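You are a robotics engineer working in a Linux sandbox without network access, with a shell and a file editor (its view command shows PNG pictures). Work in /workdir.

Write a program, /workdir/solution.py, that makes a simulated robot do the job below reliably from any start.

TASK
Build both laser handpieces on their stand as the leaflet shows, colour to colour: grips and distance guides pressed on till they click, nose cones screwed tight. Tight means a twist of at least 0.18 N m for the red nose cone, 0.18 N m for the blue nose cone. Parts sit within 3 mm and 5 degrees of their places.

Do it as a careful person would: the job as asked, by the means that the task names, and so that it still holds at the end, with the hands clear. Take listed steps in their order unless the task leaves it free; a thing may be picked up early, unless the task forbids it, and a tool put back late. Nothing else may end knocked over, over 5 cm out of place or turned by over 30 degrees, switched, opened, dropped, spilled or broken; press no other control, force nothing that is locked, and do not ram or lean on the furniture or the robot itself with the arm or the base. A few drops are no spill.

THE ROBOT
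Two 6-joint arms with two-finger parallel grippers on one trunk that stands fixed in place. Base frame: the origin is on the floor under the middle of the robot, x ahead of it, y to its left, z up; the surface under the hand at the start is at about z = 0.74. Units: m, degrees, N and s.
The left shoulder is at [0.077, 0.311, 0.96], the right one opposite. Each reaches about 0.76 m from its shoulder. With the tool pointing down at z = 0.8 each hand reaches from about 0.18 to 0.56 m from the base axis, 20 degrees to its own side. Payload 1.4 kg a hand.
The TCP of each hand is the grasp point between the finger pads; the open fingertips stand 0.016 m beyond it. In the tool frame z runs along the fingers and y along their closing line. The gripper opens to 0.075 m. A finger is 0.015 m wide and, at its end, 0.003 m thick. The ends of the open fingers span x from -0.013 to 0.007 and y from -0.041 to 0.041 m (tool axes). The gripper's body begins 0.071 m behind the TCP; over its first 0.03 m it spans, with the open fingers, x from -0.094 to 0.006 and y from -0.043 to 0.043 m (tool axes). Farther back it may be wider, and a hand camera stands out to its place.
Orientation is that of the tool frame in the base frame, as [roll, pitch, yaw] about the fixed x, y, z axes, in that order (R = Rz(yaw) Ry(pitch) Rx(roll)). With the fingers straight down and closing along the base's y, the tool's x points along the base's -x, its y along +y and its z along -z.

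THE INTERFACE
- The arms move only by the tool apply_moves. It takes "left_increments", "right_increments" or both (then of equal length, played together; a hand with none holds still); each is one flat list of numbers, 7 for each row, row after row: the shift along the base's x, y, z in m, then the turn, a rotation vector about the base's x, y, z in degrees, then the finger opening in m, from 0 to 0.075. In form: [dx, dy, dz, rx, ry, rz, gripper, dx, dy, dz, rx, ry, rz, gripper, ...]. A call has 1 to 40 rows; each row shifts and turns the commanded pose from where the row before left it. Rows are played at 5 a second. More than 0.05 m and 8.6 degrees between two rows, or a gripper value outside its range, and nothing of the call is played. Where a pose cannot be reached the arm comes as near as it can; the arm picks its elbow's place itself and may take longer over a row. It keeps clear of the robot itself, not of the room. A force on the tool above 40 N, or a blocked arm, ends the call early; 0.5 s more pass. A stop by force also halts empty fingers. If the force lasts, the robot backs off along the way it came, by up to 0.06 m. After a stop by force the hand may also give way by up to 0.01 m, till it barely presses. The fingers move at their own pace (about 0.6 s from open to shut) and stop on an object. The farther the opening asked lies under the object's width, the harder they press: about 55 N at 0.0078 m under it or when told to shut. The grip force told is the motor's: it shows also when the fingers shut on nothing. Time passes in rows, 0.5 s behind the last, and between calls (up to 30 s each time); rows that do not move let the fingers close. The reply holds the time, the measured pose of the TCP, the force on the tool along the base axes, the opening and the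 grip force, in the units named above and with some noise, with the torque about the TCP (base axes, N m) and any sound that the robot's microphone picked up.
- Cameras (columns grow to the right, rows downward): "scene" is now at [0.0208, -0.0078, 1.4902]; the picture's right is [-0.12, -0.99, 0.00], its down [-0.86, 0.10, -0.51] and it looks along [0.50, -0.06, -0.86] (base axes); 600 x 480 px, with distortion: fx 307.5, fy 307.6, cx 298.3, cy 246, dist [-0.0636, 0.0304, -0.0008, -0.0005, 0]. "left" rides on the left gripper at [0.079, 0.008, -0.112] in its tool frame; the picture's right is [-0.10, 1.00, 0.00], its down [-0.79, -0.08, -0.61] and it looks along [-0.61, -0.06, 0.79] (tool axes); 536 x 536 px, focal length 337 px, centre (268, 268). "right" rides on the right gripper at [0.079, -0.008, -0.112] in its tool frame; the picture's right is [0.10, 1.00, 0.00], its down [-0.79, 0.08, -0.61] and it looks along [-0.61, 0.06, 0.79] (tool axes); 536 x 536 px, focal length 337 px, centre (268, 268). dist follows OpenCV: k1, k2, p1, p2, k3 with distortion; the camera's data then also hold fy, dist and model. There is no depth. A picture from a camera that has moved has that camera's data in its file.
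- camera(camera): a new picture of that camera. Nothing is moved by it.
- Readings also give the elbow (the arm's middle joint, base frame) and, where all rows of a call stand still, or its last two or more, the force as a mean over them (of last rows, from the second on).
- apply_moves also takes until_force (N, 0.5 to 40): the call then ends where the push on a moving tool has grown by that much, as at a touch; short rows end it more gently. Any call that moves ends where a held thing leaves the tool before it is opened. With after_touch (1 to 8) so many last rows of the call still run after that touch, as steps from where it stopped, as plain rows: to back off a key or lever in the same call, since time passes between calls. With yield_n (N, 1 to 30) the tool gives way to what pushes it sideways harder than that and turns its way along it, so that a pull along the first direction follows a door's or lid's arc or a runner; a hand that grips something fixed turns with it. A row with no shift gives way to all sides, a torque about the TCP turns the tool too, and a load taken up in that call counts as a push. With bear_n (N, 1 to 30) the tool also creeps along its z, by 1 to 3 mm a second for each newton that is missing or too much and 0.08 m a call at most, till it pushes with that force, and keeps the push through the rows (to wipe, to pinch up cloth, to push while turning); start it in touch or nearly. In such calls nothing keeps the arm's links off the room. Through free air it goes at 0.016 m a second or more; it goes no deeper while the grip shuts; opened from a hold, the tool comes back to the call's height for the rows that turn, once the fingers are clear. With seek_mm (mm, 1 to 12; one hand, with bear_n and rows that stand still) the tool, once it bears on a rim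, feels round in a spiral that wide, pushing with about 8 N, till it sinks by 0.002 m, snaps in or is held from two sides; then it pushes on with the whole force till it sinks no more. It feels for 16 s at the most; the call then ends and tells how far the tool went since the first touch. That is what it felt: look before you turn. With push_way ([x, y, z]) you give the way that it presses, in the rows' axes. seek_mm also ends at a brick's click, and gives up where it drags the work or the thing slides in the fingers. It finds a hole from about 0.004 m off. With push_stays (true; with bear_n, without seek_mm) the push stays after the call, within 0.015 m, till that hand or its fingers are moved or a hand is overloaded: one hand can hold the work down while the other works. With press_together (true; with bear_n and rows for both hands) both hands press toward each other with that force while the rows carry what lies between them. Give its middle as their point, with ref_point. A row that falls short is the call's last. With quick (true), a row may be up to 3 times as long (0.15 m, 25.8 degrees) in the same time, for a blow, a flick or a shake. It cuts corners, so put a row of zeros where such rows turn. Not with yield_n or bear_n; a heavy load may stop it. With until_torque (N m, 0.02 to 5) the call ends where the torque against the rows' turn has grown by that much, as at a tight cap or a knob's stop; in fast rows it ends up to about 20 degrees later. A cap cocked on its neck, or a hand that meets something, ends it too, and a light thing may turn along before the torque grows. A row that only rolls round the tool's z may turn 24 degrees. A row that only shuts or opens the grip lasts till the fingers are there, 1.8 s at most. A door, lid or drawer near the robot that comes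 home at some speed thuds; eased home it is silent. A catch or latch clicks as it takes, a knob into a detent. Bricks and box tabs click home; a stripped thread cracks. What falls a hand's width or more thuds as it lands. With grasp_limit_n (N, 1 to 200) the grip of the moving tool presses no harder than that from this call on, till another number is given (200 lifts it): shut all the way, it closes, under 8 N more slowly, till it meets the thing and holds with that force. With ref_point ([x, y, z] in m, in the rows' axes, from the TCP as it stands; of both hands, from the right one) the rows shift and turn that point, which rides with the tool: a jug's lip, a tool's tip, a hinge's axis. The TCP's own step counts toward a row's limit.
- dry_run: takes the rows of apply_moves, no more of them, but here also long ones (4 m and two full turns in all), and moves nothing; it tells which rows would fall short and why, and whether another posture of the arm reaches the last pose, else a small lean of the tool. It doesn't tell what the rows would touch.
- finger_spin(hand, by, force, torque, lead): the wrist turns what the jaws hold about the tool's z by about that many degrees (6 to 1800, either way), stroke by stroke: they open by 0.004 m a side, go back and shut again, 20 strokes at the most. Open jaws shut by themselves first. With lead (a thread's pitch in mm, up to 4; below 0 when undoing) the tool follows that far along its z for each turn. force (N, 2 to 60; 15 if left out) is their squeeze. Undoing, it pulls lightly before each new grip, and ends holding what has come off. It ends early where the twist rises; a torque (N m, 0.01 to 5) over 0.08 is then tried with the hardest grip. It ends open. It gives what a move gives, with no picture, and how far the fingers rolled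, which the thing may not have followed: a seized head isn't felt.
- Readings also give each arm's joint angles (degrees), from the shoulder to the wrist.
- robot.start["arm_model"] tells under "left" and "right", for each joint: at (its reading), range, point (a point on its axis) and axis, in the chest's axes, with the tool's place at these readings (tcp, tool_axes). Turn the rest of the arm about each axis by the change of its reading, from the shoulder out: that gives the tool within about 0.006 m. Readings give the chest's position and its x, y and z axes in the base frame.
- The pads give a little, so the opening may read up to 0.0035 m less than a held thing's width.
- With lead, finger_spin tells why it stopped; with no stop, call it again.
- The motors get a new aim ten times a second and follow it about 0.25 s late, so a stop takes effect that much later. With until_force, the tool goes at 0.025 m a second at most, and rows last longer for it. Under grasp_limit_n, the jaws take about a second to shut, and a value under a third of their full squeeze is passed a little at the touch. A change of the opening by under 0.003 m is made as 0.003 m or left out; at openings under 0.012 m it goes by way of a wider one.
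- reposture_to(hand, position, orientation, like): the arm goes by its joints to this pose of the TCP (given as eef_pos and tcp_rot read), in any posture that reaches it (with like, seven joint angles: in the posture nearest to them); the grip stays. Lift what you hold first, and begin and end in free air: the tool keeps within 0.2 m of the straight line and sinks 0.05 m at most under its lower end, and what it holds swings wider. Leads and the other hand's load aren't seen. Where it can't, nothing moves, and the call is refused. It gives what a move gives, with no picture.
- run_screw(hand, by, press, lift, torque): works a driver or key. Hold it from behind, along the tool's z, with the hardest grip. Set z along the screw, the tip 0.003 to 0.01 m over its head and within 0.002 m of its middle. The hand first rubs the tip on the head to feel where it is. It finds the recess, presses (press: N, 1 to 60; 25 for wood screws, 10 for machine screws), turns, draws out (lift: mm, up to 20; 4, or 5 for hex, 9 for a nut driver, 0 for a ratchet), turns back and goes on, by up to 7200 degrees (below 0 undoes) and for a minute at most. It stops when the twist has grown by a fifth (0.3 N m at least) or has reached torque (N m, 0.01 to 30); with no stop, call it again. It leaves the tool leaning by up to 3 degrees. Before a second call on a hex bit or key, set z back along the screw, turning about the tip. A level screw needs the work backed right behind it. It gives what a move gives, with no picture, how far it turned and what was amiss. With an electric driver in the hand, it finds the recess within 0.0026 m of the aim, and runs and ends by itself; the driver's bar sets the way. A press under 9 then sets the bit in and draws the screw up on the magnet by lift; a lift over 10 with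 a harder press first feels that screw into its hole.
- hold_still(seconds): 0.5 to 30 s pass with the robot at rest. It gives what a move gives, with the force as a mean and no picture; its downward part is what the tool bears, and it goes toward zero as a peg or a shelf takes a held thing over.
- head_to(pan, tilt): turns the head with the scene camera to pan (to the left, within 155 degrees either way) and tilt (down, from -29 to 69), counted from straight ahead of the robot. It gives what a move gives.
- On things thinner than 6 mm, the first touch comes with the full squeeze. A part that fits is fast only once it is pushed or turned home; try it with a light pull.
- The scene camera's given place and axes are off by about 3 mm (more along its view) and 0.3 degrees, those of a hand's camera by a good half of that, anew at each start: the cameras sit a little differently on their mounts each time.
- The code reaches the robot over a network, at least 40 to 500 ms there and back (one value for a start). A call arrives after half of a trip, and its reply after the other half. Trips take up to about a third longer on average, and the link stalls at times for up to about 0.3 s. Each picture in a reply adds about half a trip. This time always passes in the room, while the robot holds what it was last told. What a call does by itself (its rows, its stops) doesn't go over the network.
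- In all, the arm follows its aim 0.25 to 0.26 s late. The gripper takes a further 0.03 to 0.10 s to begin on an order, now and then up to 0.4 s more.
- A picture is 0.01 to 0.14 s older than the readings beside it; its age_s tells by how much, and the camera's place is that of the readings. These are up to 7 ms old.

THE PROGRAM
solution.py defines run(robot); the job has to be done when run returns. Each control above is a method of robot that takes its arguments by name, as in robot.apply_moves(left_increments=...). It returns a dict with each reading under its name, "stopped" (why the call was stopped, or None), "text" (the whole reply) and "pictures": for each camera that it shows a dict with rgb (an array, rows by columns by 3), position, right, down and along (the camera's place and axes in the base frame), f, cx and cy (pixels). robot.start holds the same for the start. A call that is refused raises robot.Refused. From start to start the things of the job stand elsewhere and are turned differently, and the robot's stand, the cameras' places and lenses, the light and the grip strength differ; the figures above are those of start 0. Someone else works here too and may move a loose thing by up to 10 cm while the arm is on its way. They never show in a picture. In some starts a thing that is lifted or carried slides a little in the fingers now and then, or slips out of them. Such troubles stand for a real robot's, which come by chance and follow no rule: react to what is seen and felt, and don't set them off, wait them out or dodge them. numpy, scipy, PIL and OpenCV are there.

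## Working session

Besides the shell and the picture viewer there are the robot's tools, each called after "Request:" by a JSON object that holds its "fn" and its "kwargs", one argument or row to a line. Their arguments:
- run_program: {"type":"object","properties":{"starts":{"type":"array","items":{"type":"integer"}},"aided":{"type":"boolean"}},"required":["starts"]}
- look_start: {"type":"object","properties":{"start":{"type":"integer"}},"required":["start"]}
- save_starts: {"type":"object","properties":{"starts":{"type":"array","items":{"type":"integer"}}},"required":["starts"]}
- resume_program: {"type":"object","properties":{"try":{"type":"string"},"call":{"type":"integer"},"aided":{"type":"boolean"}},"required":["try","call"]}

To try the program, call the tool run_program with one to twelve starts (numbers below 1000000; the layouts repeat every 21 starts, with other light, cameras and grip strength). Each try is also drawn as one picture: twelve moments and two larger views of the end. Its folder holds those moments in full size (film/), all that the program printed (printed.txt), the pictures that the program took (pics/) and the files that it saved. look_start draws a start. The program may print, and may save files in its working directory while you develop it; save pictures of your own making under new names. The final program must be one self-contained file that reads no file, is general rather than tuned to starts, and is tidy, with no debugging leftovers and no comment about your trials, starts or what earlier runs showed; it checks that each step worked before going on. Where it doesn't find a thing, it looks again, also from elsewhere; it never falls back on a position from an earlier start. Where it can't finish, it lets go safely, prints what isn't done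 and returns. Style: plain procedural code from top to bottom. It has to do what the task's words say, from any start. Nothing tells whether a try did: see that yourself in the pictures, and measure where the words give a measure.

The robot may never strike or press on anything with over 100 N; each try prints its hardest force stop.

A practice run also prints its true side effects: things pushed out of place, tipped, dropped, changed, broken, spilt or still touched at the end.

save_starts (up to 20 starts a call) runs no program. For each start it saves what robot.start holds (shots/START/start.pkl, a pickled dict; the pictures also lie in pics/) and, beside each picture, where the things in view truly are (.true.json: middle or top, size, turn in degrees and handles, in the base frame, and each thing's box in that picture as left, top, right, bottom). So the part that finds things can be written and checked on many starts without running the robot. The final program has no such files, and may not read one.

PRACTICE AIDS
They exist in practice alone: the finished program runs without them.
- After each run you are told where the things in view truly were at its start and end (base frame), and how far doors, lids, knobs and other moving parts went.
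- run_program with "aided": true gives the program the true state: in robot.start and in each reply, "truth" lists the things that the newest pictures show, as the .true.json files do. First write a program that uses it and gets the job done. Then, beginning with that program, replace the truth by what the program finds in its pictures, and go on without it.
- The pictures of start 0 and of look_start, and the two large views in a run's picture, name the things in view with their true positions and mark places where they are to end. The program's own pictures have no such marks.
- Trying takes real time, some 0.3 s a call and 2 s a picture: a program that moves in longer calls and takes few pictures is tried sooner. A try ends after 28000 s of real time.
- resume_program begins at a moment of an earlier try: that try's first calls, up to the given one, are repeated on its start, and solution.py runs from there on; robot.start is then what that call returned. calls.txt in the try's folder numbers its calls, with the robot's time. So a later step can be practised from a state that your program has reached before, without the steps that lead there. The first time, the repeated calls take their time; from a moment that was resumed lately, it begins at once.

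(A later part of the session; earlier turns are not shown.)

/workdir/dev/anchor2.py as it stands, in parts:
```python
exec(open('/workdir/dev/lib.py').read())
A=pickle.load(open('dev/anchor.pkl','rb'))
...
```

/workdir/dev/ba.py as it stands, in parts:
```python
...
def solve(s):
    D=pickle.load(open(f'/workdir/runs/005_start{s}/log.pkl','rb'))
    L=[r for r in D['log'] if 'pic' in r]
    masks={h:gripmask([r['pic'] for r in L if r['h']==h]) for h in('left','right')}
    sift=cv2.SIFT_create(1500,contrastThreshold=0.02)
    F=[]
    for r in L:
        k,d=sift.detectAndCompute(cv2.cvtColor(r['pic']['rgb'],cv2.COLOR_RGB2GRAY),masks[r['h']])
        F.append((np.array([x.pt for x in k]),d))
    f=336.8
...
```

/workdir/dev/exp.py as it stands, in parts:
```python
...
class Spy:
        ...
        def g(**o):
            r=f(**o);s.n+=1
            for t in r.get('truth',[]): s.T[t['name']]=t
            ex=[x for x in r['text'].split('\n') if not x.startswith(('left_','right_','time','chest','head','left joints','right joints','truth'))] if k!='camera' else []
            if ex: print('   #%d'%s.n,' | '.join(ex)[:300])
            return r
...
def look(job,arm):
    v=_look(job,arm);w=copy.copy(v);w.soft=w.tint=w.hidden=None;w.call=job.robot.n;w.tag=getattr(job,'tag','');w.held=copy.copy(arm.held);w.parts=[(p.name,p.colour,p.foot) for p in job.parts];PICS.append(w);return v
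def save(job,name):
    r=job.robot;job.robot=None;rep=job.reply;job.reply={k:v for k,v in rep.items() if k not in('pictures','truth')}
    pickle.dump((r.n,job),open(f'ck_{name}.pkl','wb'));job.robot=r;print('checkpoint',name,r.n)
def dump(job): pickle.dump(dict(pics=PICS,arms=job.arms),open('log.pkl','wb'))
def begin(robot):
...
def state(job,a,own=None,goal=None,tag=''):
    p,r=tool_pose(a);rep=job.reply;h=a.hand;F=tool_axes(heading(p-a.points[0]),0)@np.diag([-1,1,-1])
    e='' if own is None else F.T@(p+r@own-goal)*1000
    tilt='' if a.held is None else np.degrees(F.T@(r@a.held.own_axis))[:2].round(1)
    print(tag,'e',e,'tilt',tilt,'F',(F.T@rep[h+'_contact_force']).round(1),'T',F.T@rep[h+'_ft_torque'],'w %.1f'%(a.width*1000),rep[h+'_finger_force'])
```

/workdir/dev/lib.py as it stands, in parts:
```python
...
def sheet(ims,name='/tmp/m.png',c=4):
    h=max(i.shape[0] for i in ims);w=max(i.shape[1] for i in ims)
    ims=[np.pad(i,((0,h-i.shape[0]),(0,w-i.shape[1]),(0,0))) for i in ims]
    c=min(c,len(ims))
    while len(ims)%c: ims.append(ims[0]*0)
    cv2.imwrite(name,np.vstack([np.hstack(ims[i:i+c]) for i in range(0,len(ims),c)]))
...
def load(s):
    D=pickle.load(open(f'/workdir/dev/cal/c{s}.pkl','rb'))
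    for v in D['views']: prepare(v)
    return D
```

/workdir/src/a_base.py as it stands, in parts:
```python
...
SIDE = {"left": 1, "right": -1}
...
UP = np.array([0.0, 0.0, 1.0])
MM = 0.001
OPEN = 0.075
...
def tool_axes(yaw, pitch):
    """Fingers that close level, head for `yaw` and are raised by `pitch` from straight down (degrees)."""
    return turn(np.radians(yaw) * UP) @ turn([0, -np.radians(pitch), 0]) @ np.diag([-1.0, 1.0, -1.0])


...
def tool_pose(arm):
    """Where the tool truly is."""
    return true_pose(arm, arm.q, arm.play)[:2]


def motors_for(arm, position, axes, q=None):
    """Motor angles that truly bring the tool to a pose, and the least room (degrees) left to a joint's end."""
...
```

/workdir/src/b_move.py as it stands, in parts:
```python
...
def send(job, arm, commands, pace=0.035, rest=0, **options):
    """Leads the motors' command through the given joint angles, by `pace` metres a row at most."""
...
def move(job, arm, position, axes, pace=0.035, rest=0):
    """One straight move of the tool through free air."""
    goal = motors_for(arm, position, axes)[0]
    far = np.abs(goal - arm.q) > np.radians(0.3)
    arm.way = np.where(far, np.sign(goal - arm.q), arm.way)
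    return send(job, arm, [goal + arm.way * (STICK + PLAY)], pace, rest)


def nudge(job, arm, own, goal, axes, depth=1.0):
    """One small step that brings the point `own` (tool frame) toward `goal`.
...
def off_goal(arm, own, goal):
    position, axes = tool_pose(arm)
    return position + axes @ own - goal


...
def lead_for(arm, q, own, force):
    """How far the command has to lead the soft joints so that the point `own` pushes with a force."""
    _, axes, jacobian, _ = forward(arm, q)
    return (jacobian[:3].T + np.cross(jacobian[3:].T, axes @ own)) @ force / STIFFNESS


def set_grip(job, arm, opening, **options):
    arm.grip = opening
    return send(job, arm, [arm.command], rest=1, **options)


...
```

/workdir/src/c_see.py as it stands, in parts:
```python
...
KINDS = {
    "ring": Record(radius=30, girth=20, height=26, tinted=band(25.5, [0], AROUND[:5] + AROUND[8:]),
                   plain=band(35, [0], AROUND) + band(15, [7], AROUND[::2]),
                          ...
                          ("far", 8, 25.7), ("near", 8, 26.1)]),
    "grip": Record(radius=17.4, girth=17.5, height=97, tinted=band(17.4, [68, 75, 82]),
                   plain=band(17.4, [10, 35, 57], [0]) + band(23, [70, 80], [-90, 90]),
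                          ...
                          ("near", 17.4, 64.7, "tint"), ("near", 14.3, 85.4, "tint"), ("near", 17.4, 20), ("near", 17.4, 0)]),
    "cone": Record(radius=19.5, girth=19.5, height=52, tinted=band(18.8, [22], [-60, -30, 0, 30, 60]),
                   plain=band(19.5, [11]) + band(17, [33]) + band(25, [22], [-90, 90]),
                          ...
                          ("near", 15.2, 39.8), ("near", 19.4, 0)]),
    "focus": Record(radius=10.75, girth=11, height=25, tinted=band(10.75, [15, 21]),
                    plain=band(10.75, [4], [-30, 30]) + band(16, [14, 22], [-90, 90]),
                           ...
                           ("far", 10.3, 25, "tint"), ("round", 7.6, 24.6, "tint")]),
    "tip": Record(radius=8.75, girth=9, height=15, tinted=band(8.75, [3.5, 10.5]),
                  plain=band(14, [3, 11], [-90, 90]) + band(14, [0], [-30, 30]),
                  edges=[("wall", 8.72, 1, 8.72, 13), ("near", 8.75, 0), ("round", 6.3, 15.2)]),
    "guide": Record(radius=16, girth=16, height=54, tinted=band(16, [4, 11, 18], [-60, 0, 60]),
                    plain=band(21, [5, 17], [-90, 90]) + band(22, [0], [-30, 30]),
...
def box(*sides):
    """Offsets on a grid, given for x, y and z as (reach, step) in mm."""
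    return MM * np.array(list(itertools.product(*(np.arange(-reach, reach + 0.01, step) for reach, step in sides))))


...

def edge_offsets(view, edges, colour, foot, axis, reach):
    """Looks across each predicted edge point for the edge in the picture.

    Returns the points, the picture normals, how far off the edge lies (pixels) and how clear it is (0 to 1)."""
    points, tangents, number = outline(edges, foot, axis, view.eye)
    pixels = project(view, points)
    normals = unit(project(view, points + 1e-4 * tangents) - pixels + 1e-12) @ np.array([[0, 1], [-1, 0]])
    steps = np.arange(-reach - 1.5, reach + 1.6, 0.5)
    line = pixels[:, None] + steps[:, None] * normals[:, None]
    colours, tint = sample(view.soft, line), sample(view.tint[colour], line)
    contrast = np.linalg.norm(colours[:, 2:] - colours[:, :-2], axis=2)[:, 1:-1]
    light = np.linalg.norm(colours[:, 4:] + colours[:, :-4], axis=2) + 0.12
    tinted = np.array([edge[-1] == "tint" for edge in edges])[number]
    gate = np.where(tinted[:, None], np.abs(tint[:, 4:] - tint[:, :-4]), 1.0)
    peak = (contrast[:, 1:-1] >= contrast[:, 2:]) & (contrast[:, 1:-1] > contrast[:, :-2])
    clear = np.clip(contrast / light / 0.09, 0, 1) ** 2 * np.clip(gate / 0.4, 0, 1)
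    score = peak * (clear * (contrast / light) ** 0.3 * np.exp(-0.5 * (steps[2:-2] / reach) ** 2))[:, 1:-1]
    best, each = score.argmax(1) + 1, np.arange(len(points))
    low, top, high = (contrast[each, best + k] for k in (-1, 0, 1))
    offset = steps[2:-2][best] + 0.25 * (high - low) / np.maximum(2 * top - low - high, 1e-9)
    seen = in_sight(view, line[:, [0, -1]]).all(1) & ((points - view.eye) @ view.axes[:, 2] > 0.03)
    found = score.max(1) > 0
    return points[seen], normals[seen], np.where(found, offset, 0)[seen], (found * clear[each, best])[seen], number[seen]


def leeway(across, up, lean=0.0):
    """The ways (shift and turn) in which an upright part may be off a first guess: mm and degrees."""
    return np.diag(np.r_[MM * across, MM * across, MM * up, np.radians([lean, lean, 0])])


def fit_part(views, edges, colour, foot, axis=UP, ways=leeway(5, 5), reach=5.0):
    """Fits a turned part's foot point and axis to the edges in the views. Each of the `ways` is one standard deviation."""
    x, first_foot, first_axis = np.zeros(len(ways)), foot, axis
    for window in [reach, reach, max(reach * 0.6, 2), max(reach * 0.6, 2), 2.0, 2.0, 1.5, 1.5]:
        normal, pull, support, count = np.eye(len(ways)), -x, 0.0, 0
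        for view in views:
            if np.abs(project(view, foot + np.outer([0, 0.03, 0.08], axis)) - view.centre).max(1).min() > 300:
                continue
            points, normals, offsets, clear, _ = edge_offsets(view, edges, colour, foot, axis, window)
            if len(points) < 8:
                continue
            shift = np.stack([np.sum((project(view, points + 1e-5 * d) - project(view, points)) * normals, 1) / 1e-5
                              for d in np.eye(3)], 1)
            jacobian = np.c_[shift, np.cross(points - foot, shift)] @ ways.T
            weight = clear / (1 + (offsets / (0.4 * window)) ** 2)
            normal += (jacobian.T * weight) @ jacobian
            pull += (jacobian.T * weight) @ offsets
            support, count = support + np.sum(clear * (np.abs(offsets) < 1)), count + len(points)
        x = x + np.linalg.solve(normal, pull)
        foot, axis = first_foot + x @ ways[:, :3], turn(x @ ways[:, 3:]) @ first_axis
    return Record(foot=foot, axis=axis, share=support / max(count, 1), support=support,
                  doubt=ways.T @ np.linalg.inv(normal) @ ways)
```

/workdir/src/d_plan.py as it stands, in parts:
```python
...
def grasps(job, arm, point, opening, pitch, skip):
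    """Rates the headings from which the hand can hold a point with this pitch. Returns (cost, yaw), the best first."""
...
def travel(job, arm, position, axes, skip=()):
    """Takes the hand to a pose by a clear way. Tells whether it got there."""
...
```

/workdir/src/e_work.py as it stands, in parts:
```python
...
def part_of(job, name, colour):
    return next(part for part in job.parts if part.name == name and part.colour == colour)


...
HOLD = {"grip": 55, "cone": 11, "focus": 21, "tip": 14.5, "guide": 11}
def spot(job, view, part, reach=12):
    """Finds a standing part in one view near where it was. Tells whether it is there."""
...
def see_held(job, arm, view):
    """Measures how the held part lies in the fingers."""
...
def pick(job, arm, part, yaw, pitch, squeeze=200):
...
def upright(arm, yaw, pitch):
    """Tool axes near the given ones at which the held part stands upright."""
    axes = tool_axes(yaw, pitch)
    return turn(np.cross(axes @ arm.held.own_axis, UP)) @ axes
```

```bash
cd /workdir && cat src/d_plan.py src/e_work.py; cat dev/build.py dev/exp.py; cat /tmp/body.py; cat dev/lib.py
```

```text
# ---------------------------------------------------------------- keeping clear

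def lattice(corners, step):
    """Points on the lines between all pairs of the corners, about `step` mm apart."""
    points = np.concatenate([np.linspace(a, b, 40) for a, b in itertools.combinations(np.array(corners, float), 2)])
    return MM * points[np.unique(np.round(points / step), axis=0, return_index=True)[1]]


FINGER_POINTS = np.concatenate([MM * np.array(FINGER[0])] + [lattice(piece, step) for piece, step in zip(FINGER, (9, 16, 24))])
HAND_POINTS = np.concatenate([
    lattice(BODY, 24),
    lattice([(x, y, z) for x, z in ((55, -107), (67, -96), (81, -100), (91, -115), (80, -127)) for y in (-22, 22)], 14),
    lattice([(-14, 0, -110), (60, 0, -110)], 12),
    lattice([(-44 + 34 * np.cos(a), 34 * np.sin(a), z) for a in np.arange(0, 6, 1.047) for z in (-92, -230)], 30)])
PAD = np.array([2.0, 0.0, 11.0]) * MM                      # the point between the fingertips that a part's axis passes


def clearance(job, arm, position, axes, opening, skip=(), load=None):
    """How far the hand and its load keep from the parts and the table."""
    finger = FINGER_POINTS + [0, opening / 2, 0]
    points = position + np.concatenate([finger, finger * [1, -1, 1], HAND_POINTS]) @ axes.T
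    margin = np.zeros(len(points))
    least = points[2 * len(finger):, 2].min() - job.floor - 0.004
    if load is not None:
        points = np.r_[points, [position + axes @ load.own + h * UP for h in (0.0, 0.02, 0.04)]]
        margin = np.r_[margin, [load.kind.radius * MM] * 3]
    for part in job.parts:
        if part.foot is not None and part is not arm.held:
            first = 2 * len(finger) if any(part is other for other in skip) else 0
            last = -3 if first and load is not None else None
            away = points[first:last] - part.foot
            side = np.hypot(away[:, 0], away[:, 1]) - margin[first:last] - part.kind.girth * MM
            least = min(least, np.maximum(side, away[:, 2] - part.kind.height * MM).min())
    return least


def grasps(job, arm, point, opening, pitch, skip):
    """Rates the headings from which the hand can hold a point with this pitch. Returns (cost, yaw), the best first."""
    straight, rated = heading(point - arm.points[0]), []
    for swing in (0, 12, -12, 25, -25, 40, -40, 55, -55):
        axes = tool_axes(straight + swing, pitch)
        position = point - axes @ PAD
        room = min(motors_for(arm, position + lift, axes, arm.home)[1] for lift in (0.012 * level(straight), 0.035 * UP))
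        if room > 3:
            gap = clearance(job, arm, position, axes, opening, skip)
            rated.append((abs(swing) / 25 + max(0, 12 - room) / 3 + (max(0, 0.022 - gap) / 0.006) ** 2, straight + swing))
    return sorted(rated) or [(np.inf, straight)]


def route(job, arm, position, axes, skip=()):
    """The way points of a clear way to a pose: up, across and down. None where there is no such way."""
    start, start_axes = tool_pose(arm)
    swing, options = turn_of(axes @ start_axes.T), []
    base = arm.points[0] * [1, 1, 0]
    for top, back in itertools.product((0.0, 0.03, 0.06, 0.1, 0.15), (0.0, 0.06, 0.12)):
        height = max(start[2], position[2]) + top
        ends = [np.r_[p[:2], height] - back * unit((p - base) * [1, 1, 0]) for p in (start, position)]
        for corners in ([start, *ends, position], [start, ends[0], position, position], [start, start, ends[1], position]):
            length = np.linalg.norm(np.diff(corners, axis=0), axis=1).sum()
            options.append((length, corners))
    best = (-np.inf, None)
    for length, corners in sorted(options, key=lambda option: option[0]):
        poses = [(a + share * (b - a), turn(swing * np.clip(leg - 1 + share, 0, 1)) @ start_axes)
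                 for leg, (a, b) in enumerate(zip(corners, corners[1:]))
                 for share in np.linspace(0, 1, int(np.linalg.norm(b - a) / 0.02 + (leg == 1) * 5 * np.linalg.norm(swing)) + 2)[1:]]
        gap, q, way = np.inf, arm.q, []
        for p, r in poses:
            near = min(np.linalg.norm(p - start), np.linalg.norm(p - position))
            gap = min(gap, clearance(job, arm, p, r, arm.width, skip if near < 0.002 else (), arm.held) + max(0, 0.02 - 0.5 * near))
            if gap < best[0]:
                break
            q, room = motors_for(arm, p, r, q)
            gap = gap if room > 0.5 else -np.inf
            way.append(q)
        if gap > best[0]:
            best = (gap, way)
        if gap > 0.025:
            break
    return best[1] if best[0] > 0.006 else None


def travel(job, arm, position, axes, skip=()):
    """Takes the hand to a pose by a clear way. Tells whether it got there."""
    way = route(job, arm, position, axes, skip)
    if way is None:
        return False
    commands = []
    for before, q in zip([arm.q] + way, way):
        arm.way = np.where(np.abs(q - before) > np.radians(0.1), np.sign(q - before), arm.way)
        commands.append(q + arm.way * STICK)
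    return send(job, arm, commands, rest=2)


# ---------------------------------------------------------------- finding the parts

SURVEY = [(0.40, 0.40, 0.98, 5, 5), (0.42, 0.22, 0.96, -10, 10), (0.40, 0.04, 0.97, -35, 15),
          (0.44, 0.04, 0.94, -10, 45), (0.42, 0.12, 0.92, -55, 40), (0.42, 0.28, 0.92, 0, 45),
          (0.42, 0.40, 0.93, -40, 30)]


def survey(job, arm):
    views, side = [], SIDE[arm.hand]
    for x, y, z, yaw, pitch in SURVEY:
        move(job, arm, np.array([x, side * y, z]), tool_axes(side * yaw, pitch), rest=2)
        views.append(look(job, arm))
    move(job, arm, np.array([0.33, side * 0.42, 0.98]), tool_axes(0, 30))
    return views


def find_parts(job, views):
    for name, kind in KINDS.items():
        for colour in ("gold",) if name == "tip" else ("red", "blue"):
            found = []
            for _, foot in search(views, kind, colour, job.floor + 0.015 * (name == "ring"), 3):
                if all(np.linalg.norm((foot - part.foot)[:2]) > 0.02 for part in job.parts):
                    found.append(fit_part(views, kind.edges, colour, foot))
            for fit in sorted(found, key=lambda fit: -fit.share)[:2 if name == "tip" else 1]:
                job.parts.append(Record(name=name, kind=kind, colour=colour, foot=fit.foot, axis=UP, share=fit.share))


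def part_of(job, name, colour):
    return next(part for part in job.parts if part.name == name and part.colour == colour)


# ---------------------------------------------------------------- picking

HOLD = {"grip": 55, "cone": 11, "focus": 21, "tip": 14.5, "guide": 11}


def spot(job, view, part, reach=12):
    """Finds a standing part in one view near where it was. Tells whether it is there."""
    feet = part.foot + box((reach, 2), (reach, 2), (0, 1))
    scores = likeness([view], part.kind, part.colour, feet)
    fits = [fit_part([view], part.kind.edges, part.colour, foot, ways=leeway(3, 0.5), reach=6)
            for foot in (part.foot, feet[scores >= scores.max() - 0.03].mean(0))]
    fit = max(fits, key=lambda fit: fit.support)
    print('spot', part.name, part.colour, (fit.foot - part.foot) * 1000, '%.2f %.2f' % (fit.share, scores.max()), np.sqrt(np.diag(fit.doubt))[:3] * 1000)
    if fit.share > 0.5:
        part.foot = fit.foot
    return fit.share > 0.5


def see_held(job, arm, view):
    """Measures how the held part lies in the fingers."""
    part, axes = arm.held, view.tool_axes
    foot, arm_ = view.tool + axes @ part.own, axes @ (part.own - PAD)
    turns = axes.T * np.radians([[0.3], [3], [0.3]])
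    ways = np.r_[np.c_[axes.T * [[3 * MM], [0.3 * MM], [3 * MM]], np.zeros((3, 3))], np.c_[np.cross(turns, arm_), turns]]
    fit = fit_part([view], part.kind.edges, part.colour, foot, axes @ part.own_axis, ways, reach=6)
    own, own_axis = axes.T @ (fit.foot - view.tool), axes.T @ fit.axis
    print('held', (own - part.own) * 1000, np.degrees(np.cross(part.own_axis, own_axis)), '%.2f' % fit.share, np.sqrt(np.diag(fit.doubt))[:3] * 1000)
    if fit.share > 0.4:
        part.own, part.own_axis = own, own_axis
    return fit.share > 0.4


def pick(job, arm, part, yaw, pitch, squeeze=200):
    axes, height = tool_axes(yaw, pitch), HOLD[part.name] * MM
    set_grip(job, arm, min(OPEN, 2 * part.kind.girth * MM + 0.026))
    above = max(0.035, part.kind.height * MM - height + 0.015)
    if not travel(job, arm, part.foot + (height + above) * UP - axes @ PAD, axes):
        return False
    if not spot(job, look(job, arm), part):
        return False
    move(job, arm, part.foot + (height + 0.012) * UP - axes @ PAD, axes, pace=0.012, rest=1)
    spot(job, look(job, arm), part)
    for lift in (0.007, 0.003):
        nudge(job, arm, PAD, part.foot + (height + lift) * UP, axes)
    settle(job, arm, PAD, part.foot + height * UP, axes, MM)
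    position, now = tool_pose(arm)
    part.own, part.own_axis = now.T @ (part.foot - position), now.T @ UP
    print('grasp', off_goal(arm, PAD, part.foot + height * UP) * 1000)
    set_grip(job, arm, 0.0, grasp_limit_n=squeeze)
    part.own[1], part.own_axis[1], arm.held = 0.0, 0.0, part
    move(job, arm, position + 0.03 * UP, axes, pace=0.012, rest=2)
    return see_held(job, arm, look(job, arm))


def upright(arm, yaw, pitch):
    """Tool axes near the given ones at which the held part stands upright."""
    axes = tool_axes(yaw, pitch)
    return turn(np.cross(axes @ arm.held.own_axis, UP)) @ axes
import sys,glob,base64,zlib
ck=base64.b64encode(zlib.compress(open(sys.argv[2],'rb').read())).decode() if len(sys.argv)>2 else ''
s=''.join(open(f).read() for f in sorted(glob.glob('/workdir/src/[a-y]_*.py')))+f'\nCK={ck!r}\n'+open('/workdir/dev/exp.py').read()+open(sys.argv[1]).read()
open('/workdir/solution.py','w').write(s);compile(s,'s','exec')
import pickle,time,base64,zlib,copy
np.set_printoptions(precision=2,suppress=True,linewidth=220)
class Spy:
    def __init__(s,robot,n=0): s.r=robot;s.n=n;s.start=robot.start;s.Refused=robot.Refused;s.T={}
    def __getattr__(s,k):
        f=getattr(s.r,k)
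        def g(**o):
            r=f(**o);s.n+=1
            for t in r.get('truth',[]): s.T[t['name']]=t
            ex=[x for x in r['text'].split('\n') if not x.startswith(('left_','right_','time','chest','head','left joints','right joints','truth'))] if k!='camera' else []
            if ex: print('   #%d'%s.n,' | '.join(ex)[:300])
            return r
        return g
PICS=[]
_look=look
def look(job,arm):
    v=_look(job,arm);w=copy.copy(v);w.soft=w.tint=w.hidden=None;w.call=job.robot.n;w.tag=getattr(job,'tag','');w.held=copy.copy(arm.held);w.parts=[(p.name,p.colour,p.foot) for p in job.parts];PICS.append(w);return v
def save(job,name):
    r=job.robot;job.robot=None;rep=job.reply;job.reply={k:v for k,v in rep.items() if k not in('pictures','truth')}
    pickle.dump((r.n,job),open(f'ck_{name}.pkl','wb'));job.robot=r;print('checkpoint',name,r.n)
def dump(job): pickle.dump(dict(pics=PICS,arms=job.arms),open('log.pkl','wb'))
def begin(robot):
    if CK:
        n,job=pickle.loads(zlib.decompress(base64.b64decode(CK)));job.robot=Spy(robot,n)
        for p in job.parts: p.kind=KINDS[p.name]
        return job
    job=Record(robot=Spy(robot),arms={h:make_arm(robot.start,h) for h in HANDS},parts=[],floor=0.744)
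    views=[v for h in HANDS for v in survey(job,job.arms[h])]
    calibrate(job.arms,views);[prepare(v) for v in views];find_parts(job,views)
    print([(p.name,p.colour,round(float(p.share),2)) for p in job.parts]);save(job,'found')
    return job
def state(job,a,own=None,goal=None,tag=''):
    p,r=tool_pose(a);rep=job.reply;h=a.hand;F=tool_axes(heading(p-a.points[0]),0)@np.diag([-1,1,-1])
    e='' if own is None else F.T@(p+r@own-goal)*1000
    tilt='' if a.held is None else np.degrees(F.T@(r@a.held.own_axis))[:2].round(1)
    print(tag,'e',e,'tilt',tilt,'F',(F.T@rep[h+'_contact_force']).round(1),'T',F.T@rep[h+'_ft_torque'],'w %.1f'%(a.width*1000),rep[h+'_finger_force'])
def choose(job,a,part,seat,support):
    best=[]
    for pitch in range(20,58,5):
        h=HOLD[part.name]*MM*UP;w=2*part.kind.girth*MM+0.026
        c1,y1=grasps(job,a,part.foot+h,w,pitch,[part])[0];c2,y2=grasps(job,a,seat+h,w-0.01,pitch,support)[0]
        best.append((c1+c2+pitch/15,pitch,y1,y2))
    print('choose',np.array(min(best)));return min(best)[1:]
def hover(job,a,part,base,rim,yaw,pitch):
    R=upright(a,yaw,pitch)
    print('travel',travel(job,a,base.foot+(rim+0.02)*UP-R@part.own,R))
    for z in (12,7):
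        nudge(job,a,part.own,base.foot+(rim+z*MM)*UP,R,0.4)
    v=look(job,a);see_held(job,a,v);spot(job,v,base,4);R=upright(a,yaw,pitch)
    for z in (4,2):
        nudge(job,a,part.own,base.foot+(rim+z*MM)*UP,R,0.4)
    settle(job,a,part.own,base.foot+(rim+1*MM)*UP,R,0.5*MM,0.3);state(job,a,part.own,base.foot+rim*UP,'hover')
    return R
def push(job,a,own,goal,R,F):
    z=off_goal(a,own,goal)[2]
    q=motors_for(a,goal+z*UP-R@own,R)[0]
    send(job,a,[q+lead_for(a,q,own,-F*UP)],0.012,rest=2);state(job,a,own,goal,'push%d'%F)
def run(robot):
    job=begin(robot);a=job.arms['left']
    try:
        g=part_of(job,'grip','red');ring=part_of(job,'ring','red')
        pitch,y1,y2=choose(job,a,g,ring.foot+0.007*UP,[ring])
        print('pick',pick(job,a,g,y1,pitch));state(job,a)
        R=hover(job,a,g,ring,0.026,y2,pitch);save(job,'hover')
        for z in (-2,-5,-8,-11,-14,-17):
            nudge(job,a,g.own,ring.foot+(26+z)*MM*UP,R);state(job,a,g.own,ring.foot,'in%d'%z)
            if off_goal(a,g.own,ring.foot)[2]>(26+z+4)*MM: break
        look(job,a)
        for F in (4,8,12,16,20,24,28): push(job,a,g.own,ring.foot,R,F)
        see_held(job,a,look(job,a))
        for F in (14,4,0): push(job,a,g.own,ring.foot,R,F)
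        set_grip(job,a,0.06);state(job,a);p,r=tool_pose(a);move(job,a,p+0.06*UP,r,0.012,2)
        g.foot=ring.foot+0.007*UP;a.held=None;spot(job,look(job,a),g);print(job.robot.T[g.colour+' handpiece grip'])
        save(job,'grip1')
    finally: dump(job)
import pickle,time,sys,glob,json
exec(''.join(open(f).read() for f in sorted(glob.glob('/workdir/src/[a-y]_*.py'))))
np.set_printoptions(precision=2,suppress=True,linewidth=220)
if 'hand_mask' not in globals():
  def hand_mask(view):
    m=np.zeros(view.rgb.shape[:2],np.uint8)
    pts=np.array([(25,385),(180,220),(192,230),(192,420),(275,420),(275,375),(368,372),(352,205),(536,360),(536,536),(90,536)])
    if view.hand=='right': pts[:,0]=536-pts[:,0]
    a=np.array([(0,420),(25,385),(180,222),(192,230),(192,420),(275,420),(275,375),(372,372),(352,205),(536,360),(536,536),(0,536)])
    if view.hand=='right': a[:,0]=536-a[:,0]
    cv2.fillPoly(m,[a],1); return m>0
def rect(view,foot,rmax=24,h0=-6,h1=60,k=10,axis=UP):
    w=unit(np.cross(axis,view.eye-foot))
    r,h=np.meshgrid(np.arange(-rmax,rmax,1/k),np.arange(h1,h0,-1/k))
    px=project(view,foot+MM*(r[...,None]*w+h[...,None]*axis)).astype(np.float32)
    im=cv2.remap(view.rgb,px,None,cv2.INTER_CUBIC)
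    im=np.uint8(255*(im/255.)**0.7)[...,::-1].copy()
    for x in range(-20,21,5):
        for y in range(0,h1,5): cv2.circle(im,(int((x+rmax)*k),int((h1-y)*k)),2 if x%10==0 and y%10==0 else 1,(0,255,0),-1)
    for y in range(0,h1,10): cv2.putText(im,str(y),(0,int((h1-y)*k)),0,0.4,(0,255,255))
    return im
def overlay(view,edges,colour,foot,axis=UP,size=130,k=3,mid=0.02):
    c=project(view,foot+mid*axis)
    M=np.array([[-k,0,k*(c[0]+size/2)],[0,-k,k*(c[1]+size/2)]])
    im=cv2.warpAffine(view.rgb[...,::-1],M,(size*k,size*k),flags=cv2.INTER_CUBIC)
    im=np.uint8(255*(im/255.)**0.8)
    pts,n,off,cl,num=edge_offsets(view,edges,colour,foot,axis,2.0)
    for p,nn,o,w in zip(project(view,pts),n,off,cl):
        q=M@np.r_[p,1];cv2.circle(im,tuple((q*16).round().astype(int)),16,(0,255,0) if w>0.4 and abs(o)<1 else (255,0,255),-1,cv2.LINE_AA,4)
    return im
def sheet(ims,name='/tmp/m.png',c=4):
    h=max(i.shape[0] for i in ims);w=max(i.shape[1] for i in ims)
    ims=[np.pad(i,((0,h-i.shape[0]),(0,w-i.shape[1]),(0,0))) for i in ims]
    c=min(c,len(ims))
    while len(ims)%c: ims.append(ims[0]*0)
    cv2.imwrite(name,np.vstack([np.hstack(ims[i:i+c]) for i in range(0,len(ims),c)]))
NAMES={'grip':'%s handpiece grip','cone':'%s nose cone','focus':'%s focus lens','guide':'%s distance guide'}
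def true_feet(T):
    out={}
    for k,n in NAMES.items():
        for c in('red','blue'):
            if n%c in T: t=T[n%c];out[k,c]=np.r_[t['centre'][:2],t['foot_top_z'][0]]
    for n in('tip lens','tip lens2'):
        if n in T: out[n,'gold']=np.r_[T[n]['centre'][:2],T[n]['foot_top_z'][0]]
    t=T['handpiece stand']
    for c,k in(('blue',1),('red',-1)): out['ring',c]=np.r_[t['centre'][:2],0.758]+k*0.058*level(t['yaw'])
    return out
def load(s):
    D=pickle.load(open(f'/workdir/dev/cal/c{s}.pkl','rb'))
    for v in D['views']: prepare(v)
    return D
```

```bash
cd /workdir && ls runs/012_start6 runs/012_start6/film; cat runs/012_start6/printed.txt | cut -c1-220; cat > /tmp/v.py <<'E'
exec(open('/workdir/dev/lib.py').read())
L=pickle.load(open(sys.argv[1]+'/log.pkl','rb'))
idx=[int(x) for x in sys.argv[2].split(',')] if len(sys.argv)>2 else range(len(L['pics']))
ims=[]
for i in idx:
    v=L['pics'][i];im=v.rgb[...,::-1].copy();cv2.putText(im,f'{i} c{v.call} {v.tag}',(5,20),0,0.6,(0,255,255),2);ims.append(im)
print(len(L['pics']));sheet(ims,c=3)
E
python /tmp/v.py runs/012_start6 14,15,16,17,18,20
```

```text
runs/012_start6:
calls.txt
ck_found.pkl
ck_grip1.pkl
ck_hover.pkl
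film
film.png
log.pkl
pics
printed.txt
solution.py

runs/012_start6/film:
00_0s.png
01_13s.png
02_19s.png
03_29s.png
04_41s.png
05_56s.png
06_62s.png
07_76s.png
08_87s.png
09_99s.png
10_105s.png
11_115s.png
[('ring', 'red', 0.81), ('ring', 'blue', 0.75), ('grip', 'red', 0.86), ('grip', 'blue', 0.79), ('cone', 'red', 0.71), ('cone', 'blue', 0.79), ('focus', 'red', 0.75), ('focus', 'blue', 0.76), ('tip', 'gold', 0.87), ('tip'
checkpoint found 30
choose [  1.81  20.    -2.43 -32.23]
spot grip red [ 0.73 -0.26 -0.38] 0.88 0.77 [0.22 0.06 0.33]
spot grip red [ 0.14  0.08 -0.3 ] 0.74 0.77 [0.22 0.05 0.23]
grasp [ 0.37 -0.41 -0.23]
held [-1.01 -0.36 -1.18] [ 0.13 -0.75 -0.05] 0.88 [0.28 0.1  0.54]
pick True
 e  tilt [0.7 0. ] F [-0.2  0.4 -1.5] T [-0.    0.01  0.02] w 33.8 50.1
travel True
held [-0.17 -0.16  0.57] [ 0.12  0.16 -0.04] 0.88 [0.23 0.21 0.53]
spot ring red [ 0.44 -1.29  0.47] 0.49 0.77 [0.2  0.16 0.4 ]
hover e [ 0.48 -0.54 -2.64] tilt [-0.8 -0.3] F [-1.  -0.3 -0.5] T [ 0.   -0.08  0.04] w 33.8 49.8
checkpoint hover 60
in-2 e [ 0.5  -0.52 23.67] tilt [-0.8 -0.3] F [ 1.1 -1.1 -1.1] T [ 0.   -0.04  0.03] w 33.8 50.3
in-5 e [ 0.37 -0.28 23.58] tilt [-0.8 -0.4] F [5.1 0.2 0.1] T [-0.03 -0.02  0.02] w 33.8 50.1
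in-8 e [ 0.87 -0.31 22.1 ] tilt [-1.  -0.4] F [ 4.4  0.3 -0.6] T [-0.01  0.01 -0.01] w 33.8 50.0
push4 e [ 0.69 -0.27 13.21] tilt [ 0.2 -0.3] F [-3.8  0.3 -1.4] T [ 0.03 -0.09 -0.05] w 33.8 49.8
push8 e [-0.21 -0.17  7.54] tilt [ 0.5 -0.2] F [-4.9 -0.9  5.6] T [-0.02 -0.07 -0.02] w 33.8 49.5
push12 e [-0.09  0.17  6.9 ] tilt [ 0.  -0.3] F [-0.6 -0.6 11.5] T [ 0.01  0.03 -0.05] w 33.8 50.2
   #68 heard: snap
push16 e [-0.46  0.17  5.46] tilt [ 0.1 -0.3] F [-1.7  0.7 15.1] T [-0.09  0.1  -0.03] w 34.2 49.7
push20 e [-0.94  0.53  4.88] tilt [ 0.1 -0.4] F [-2.8 -0.5 18.9] T [-0.1   0.09 -0.03] w 34.2 50.2
push24 e [-3.37  0.53  2.6 ] tilt [ 0.4 -0.4] F [ 0.1 -1.  24.9] T [-0.08  0.14 -0.08] w 34.2 49.9
push28 e [-5.52  0.72 -2.72] tilt [ 0.8 -0.4] F [-4.3 -0.6 27.4] T [-0.13 -0.01 -0.04] w 33.8 50.2
held [ 0.28 -0.02 -1.05] [ 0.03 -0.22 -0.01] 0.77 [0.24 0.21 0.57]
push14 e [-0.3   0.28  6.01] tilt [-0.7 -0.3] F [-4.7  0.2 16.2] T [-0.04 -0.   -0.04] w 33.8 49.9
push4 e [ 0.65 -0.66  8.  ] tilt [-0.4 -0.1] F [-5.3 -0.   2.5] T [-0.03 -0.3   0.  ] w 33.8 50.3
push0 e [ 1.13 -0.88  8.69] tilt [-0.5 -0. ] F [-5.2  0.2 -1.2] T [ 0.   -0.28  0.05] w 33.8 49.9
 e  tilt [-0.5 -0. ] F [ 1.5 -0.6  0.1] T [ 0.03  0.02 -0.01] w 60.0 0.1
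spot grip red [ 1.36 -1.23  0.25] 0.87 0.77 [0.18 0.14 0.33]
{'name': 'red handpiece grip', 'centre': [0.5, 0.019, 0.816], 'size': [0.035, 0.035, 0.097], 'yaw': -121.0, 'tilt': 0, 'foot_top_z': [0.767, 0.864]}
checkpoint grip1 78
21
```

Request:
{"fn": "look_start", "kwargs": {
  "start": 6
}}

```text
time: 0.0
left_eef_pos: [0.2773, 0.4398, 0.9604]
left_tcp_rot: [179.3, -0.1, -179.8]
left_contact_force: [0.5, 0.1, 0.7]
left_ft_torque: [-0.04, -0.02, -0.02]
left_grip_width: 0.0749
left_finger_force: 0.0
left_joint angles: [-27.8, 5.3, 0.0, 103.5, 71.0, 90.7, -27.6]
left_elbow: [0.0989, 0.3212, 1.223]
right_eef_pos: [0.3422, -0.1956, 0.9648]
right_tcp_rot: [179.4, 0.3, -179.9]
right_contact_force: [0.7, -0.2, 0.2]
right_ft_torque: [0.02, 0.01, 0.0]
right_grip_width: 0.0749
right_finger_force: 0.1
right_joint angles: [17.6, 15.1, 0.0, 90.8, 73.6, 89.5, 17.4]
right_elbow: [0.1439, -0.2732, 1.215]
chest position: [0.0, 0.0001, 0.9598]
chest axes: [[1.0, -0.0004, 0.0], [0.0004, 1.0, 0.0], [0.0, 0.0, 1.0]]
head pan, tilt: [1.8, 52.4]
pictures: runs/013_start6/pics/000_scene.png, runs/013_start6/pics/000_right.png, runs/013_start6/pics/000_left.png
```

View /tmp/m.png

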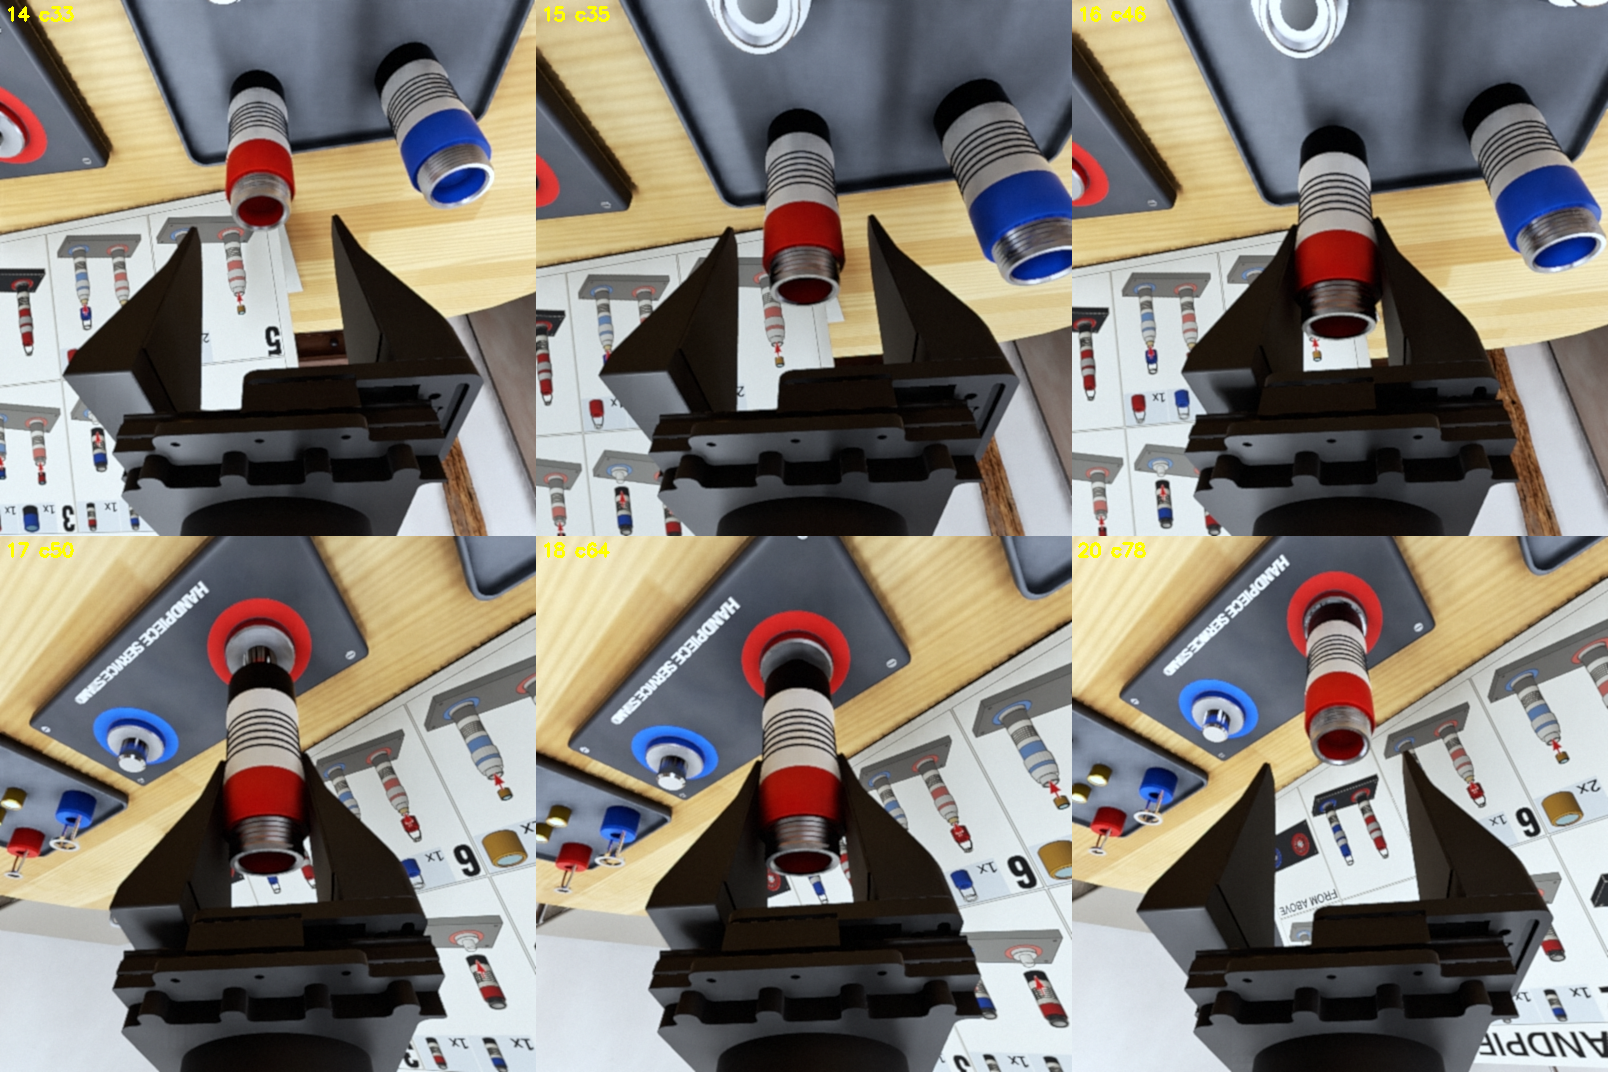

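View /workdir/runs/013_start6/pics/000_scene.png

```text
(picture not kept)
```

```bash
cd /workdir && python - <<'E'
s=open('src/c_see.py').read()
s=s.replace('"ring": Record(radius=30, girth=20, height=26, tinted','"ring": Record(radius=30, girth=20, height=26, solid=[(20, 0, 7), (9.4, 7, 26)],\n                   tinted')
s=s.replace('"grip": Record(radius=17.4, girth=17.5, height=97, tinted','"grip": Record(radius=17.4, girth=17.5, height=97, solid=[(17.4, 0, 85), (14.3, 85, 97)],\n                   tinted')
s=s.replace('"cone": Record(radius=19.5, girth=19.5, height=52, tinted','"cone": Record(radius=19.5, girth=19.5, height=52, solid=[(19.4, 0, 28), (17, 28, 36), (11.9, 36, 52)],\n                   tinted')
s=s.replace('"focus": Record(radius=10.75, girth=11, height=25, tinted','"focus": Record(radius=10.75, girth=11, height=25, solid=[(10.75, 0, 25)],\n                    tinted')
s=s.replace('"tip": Record(radius=8.75, girth=9, height=15, tinted','"tip": Record(radius=8.75, girth=9, height=15, solid=[(8.75, 0, 15)],\n                  tinted')
s=s.replace('"guide": Record(radius=16, girth=16, height=54, tinted','"guide": Record(radius=16, girth=16, height=54, solid=[(16, 0, 25)],\n                    tinted')
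s=s.replace('''def edge_offsets(view, edges, colour, foot, axis, reach):''','''def covered(eye, points, parts):
    """Which of the points are hidden from the eye by one of the parts."""
    hidden = np.zeros(len(points), bool)
    for part in parts:
        start, rays = eye - part.foot, points - eye
        rise, climb = start @ part.axis, rays @ part.axis + 1e-9
        start, rays = start - rise * part.axis, rays - np.outer(climb, part.axis)
        for radius, *ends in MM * np.array(part.kind.solid):
            enter, leave = np.sort(np.clip([(end - rise) / climb for end in ends], 0, 1), axis=0)
            share = np.clip(-rays @ start / np.sum(rays ** 2, 1), enter, leave)
            hidden |= (leave > enter) & (np.linalg.norm(start + share[:, None] * rays, axis=1) < radius + MM)
    return hidden


def edge_offsets(view, edges, colour, foot, axis, reach, others=()):''')
s=s.replace('''& ((points - view.eye) @ view.axes[:, 2] > 0.03)
''','''& ((points - view.eye) @ view.axes[:, 2] > 0.03)
    seen &= ~covered(view.eye, points, others)
''')
s=s.replace('ways=leeway(5, 5), reach=5.0):','ways=leeway(5, 5), reach=5.0, others=()):').replace('edge_offsets(view, edges, colour, foot, axis, window)','edge_offsets(view, edges, colour, foot, axis, window, others)')
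open('src/c_see.py','w').write(s)

s=open('src/e_work.py').read()
s=s.replace('''ways=leeway(3, 0.5), reach=6)
''','''ways=leeway(3, 0.5), reach=6, others=others)
''').replace('''    feet = part.foot + box((reach, 2)''','''    others = [other for other in job.parts if other is not part]
    feet = part.foot + box((reach, 2)''')
s=s.replace('''        part.own, part.own_axis = own, own_axis
    return fit.share > 0.4
''','''        part.own, part.own_axis = own, own_axis
    part.foot, part.axis = view.tool + axes @ part.own, axes @ part.own_axis
    return fit.share > 0.4
''')
open('src/e_work.py','w').write(s)
E
cat > /tmp/common.py <<'E'
def choose(job,a,part,seat,support):
    best=[]
    for pitch in range(15,58,5):
        h=HOLD[part.name]*MM*UP;w=2*part.kind.girth*MM+0.026
        c1,y1=grasps(job,a,part.foot+h,w,pitch,[part])[0];c2,y2=grasps(job,a,seat+h,w-0.01,pitch,support)[0]
        best.append((c1+c2+pitch/15,pitch,y1,y2))
    print('choose',np.array(min(best)));return min(best)[1:]
def hover(job,a,part,base,rim,yaw,pitch):
    R=upright(a,yaw,pitch)
    print('travel',travel(job,a,base.foot+(rim+0.025)*UP-R@part.own,R))
    for z in (18,12):
        nudge(job,a,part.own,base.foot+(rim+z*MM)*UP,R,0.6)
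    v=look(job,a);see_held(job,a,v);spot(job,v,base,4);R=upright(a,yaw,pitch)
    for z in (8,5,3):
        nudge(job,a,part.own,base.foot+(rim+z*MM)*UP,R,0.5);state(job,a,part.own,base.foot+rim*UP,'hover%d'%z)
    return R
def push(job,a,own,goal,R,F):
    z=off_goal(a,own,goal)[2]
    q=motors_for(a,goal+z*UP-R@own,R)[0]
    send(job,a,[q+lead_for(a,q,own,-F*UP)],0.012,rest=2);state(job,a,own,goal,'push%d'%F)
def tru(job,p):
    n={'grip':'%s handpiece grip','cone':'%s nose cone','focus':'%s focus lens','guide':'%s distance guide'}
    for k,t in job.robot.T.items():
        if k.startswith('tip' if p.name=='tip' else n[p.name]%p.colour): print('  truth',k,t['centre'],t['yaw'],t['tilt'],t['foot_top_z'])
def stack(job,base): return [p for p in job.parts if np.linalg.norm((p.foot-base.foot)[:2])<0.01]
def park(job,a):
    print('park',travel(job,a,np.array([0.33,SIDE[a.hand]*0.42,0.98]),tool_axes(0,30)))
def put(job,a,g,base,rim,seat,forces,release=True):
    print('=====',g.name,g.colour);job.tag=g.name
    pitch,y1,y2=choose(job,a,g,base.foot+seat*MM*UP,stack(job,base))
    print('pick',pick(job,a,g,y1,pitch));state(job,a)
    R=hover(job,a,g,base,rim*MM,y2,pitch);top=base.foot+rim*MM*UP
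    for z in (1,-1,-3,-5):
        nudge(job,a,g.own,top+z*MM*UP,R,0.6);state(job,a,g.own,top,'in%d'%z)
        if off_goal(a,g.own,top)[2]>(z+3)*MM: break
    for F in forces:
        push(job,a,g.own,top,R,F)
        if 'snap' in job.reply['text'] or 'click' in job.reply['text']: break
    look(job,a);tru(job,g)
    if F>10: push(job,a,g.own,top,R,6)
    push(job,a,g.own,top,R,1)
    if not release: return R,y2,pitch
    set_grip(job,a,min(OPEN,a.width+0.02));state(job,a);p,r=tool_pose(a)
    move(job,a,p+(g.kind.height-HOLD[g.name]+20)*MM*UP,r,0.012,2)
    g.foot=base.foot+seat*MM*UP;g.axis=UP;a.held=None;spot(job,look(job,a),g);tru(job,g)
E
cat /tmp/common.py > /tmp/body.py; cat >> /tmp/body.py <<'E'
def run(robot):
    job=begin(robot);L,Rr=job.arms['left'],job.arms['right']
    try:
        P=lambda n,c: part_of(job,n,c)
        cols=sorted(('red','blue'),key=lambda c:P('ring',c).foot[1])
        for c in cols: put(job,L,P('grip',c),P('ring',c),26,7.5,(4,6,8,12,15,18,21,24,27))
        park(job,L);save(job,'grips')
        for c in cols[::-1]: put(job,Rr,P('focus',c),P('grip',c),97,85,(3,5,7))
        park(job,Rr);save(job,'focus')
        c=cols[0];job.R=put(job,L,P('cone',c),P('grip',c),97,85,(3,5,7),False);job.c=c
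        save(job,'cone')
    finally: dump(job)
E
python dev/build.py /tmp/body.py
```

```text
(no output)
```

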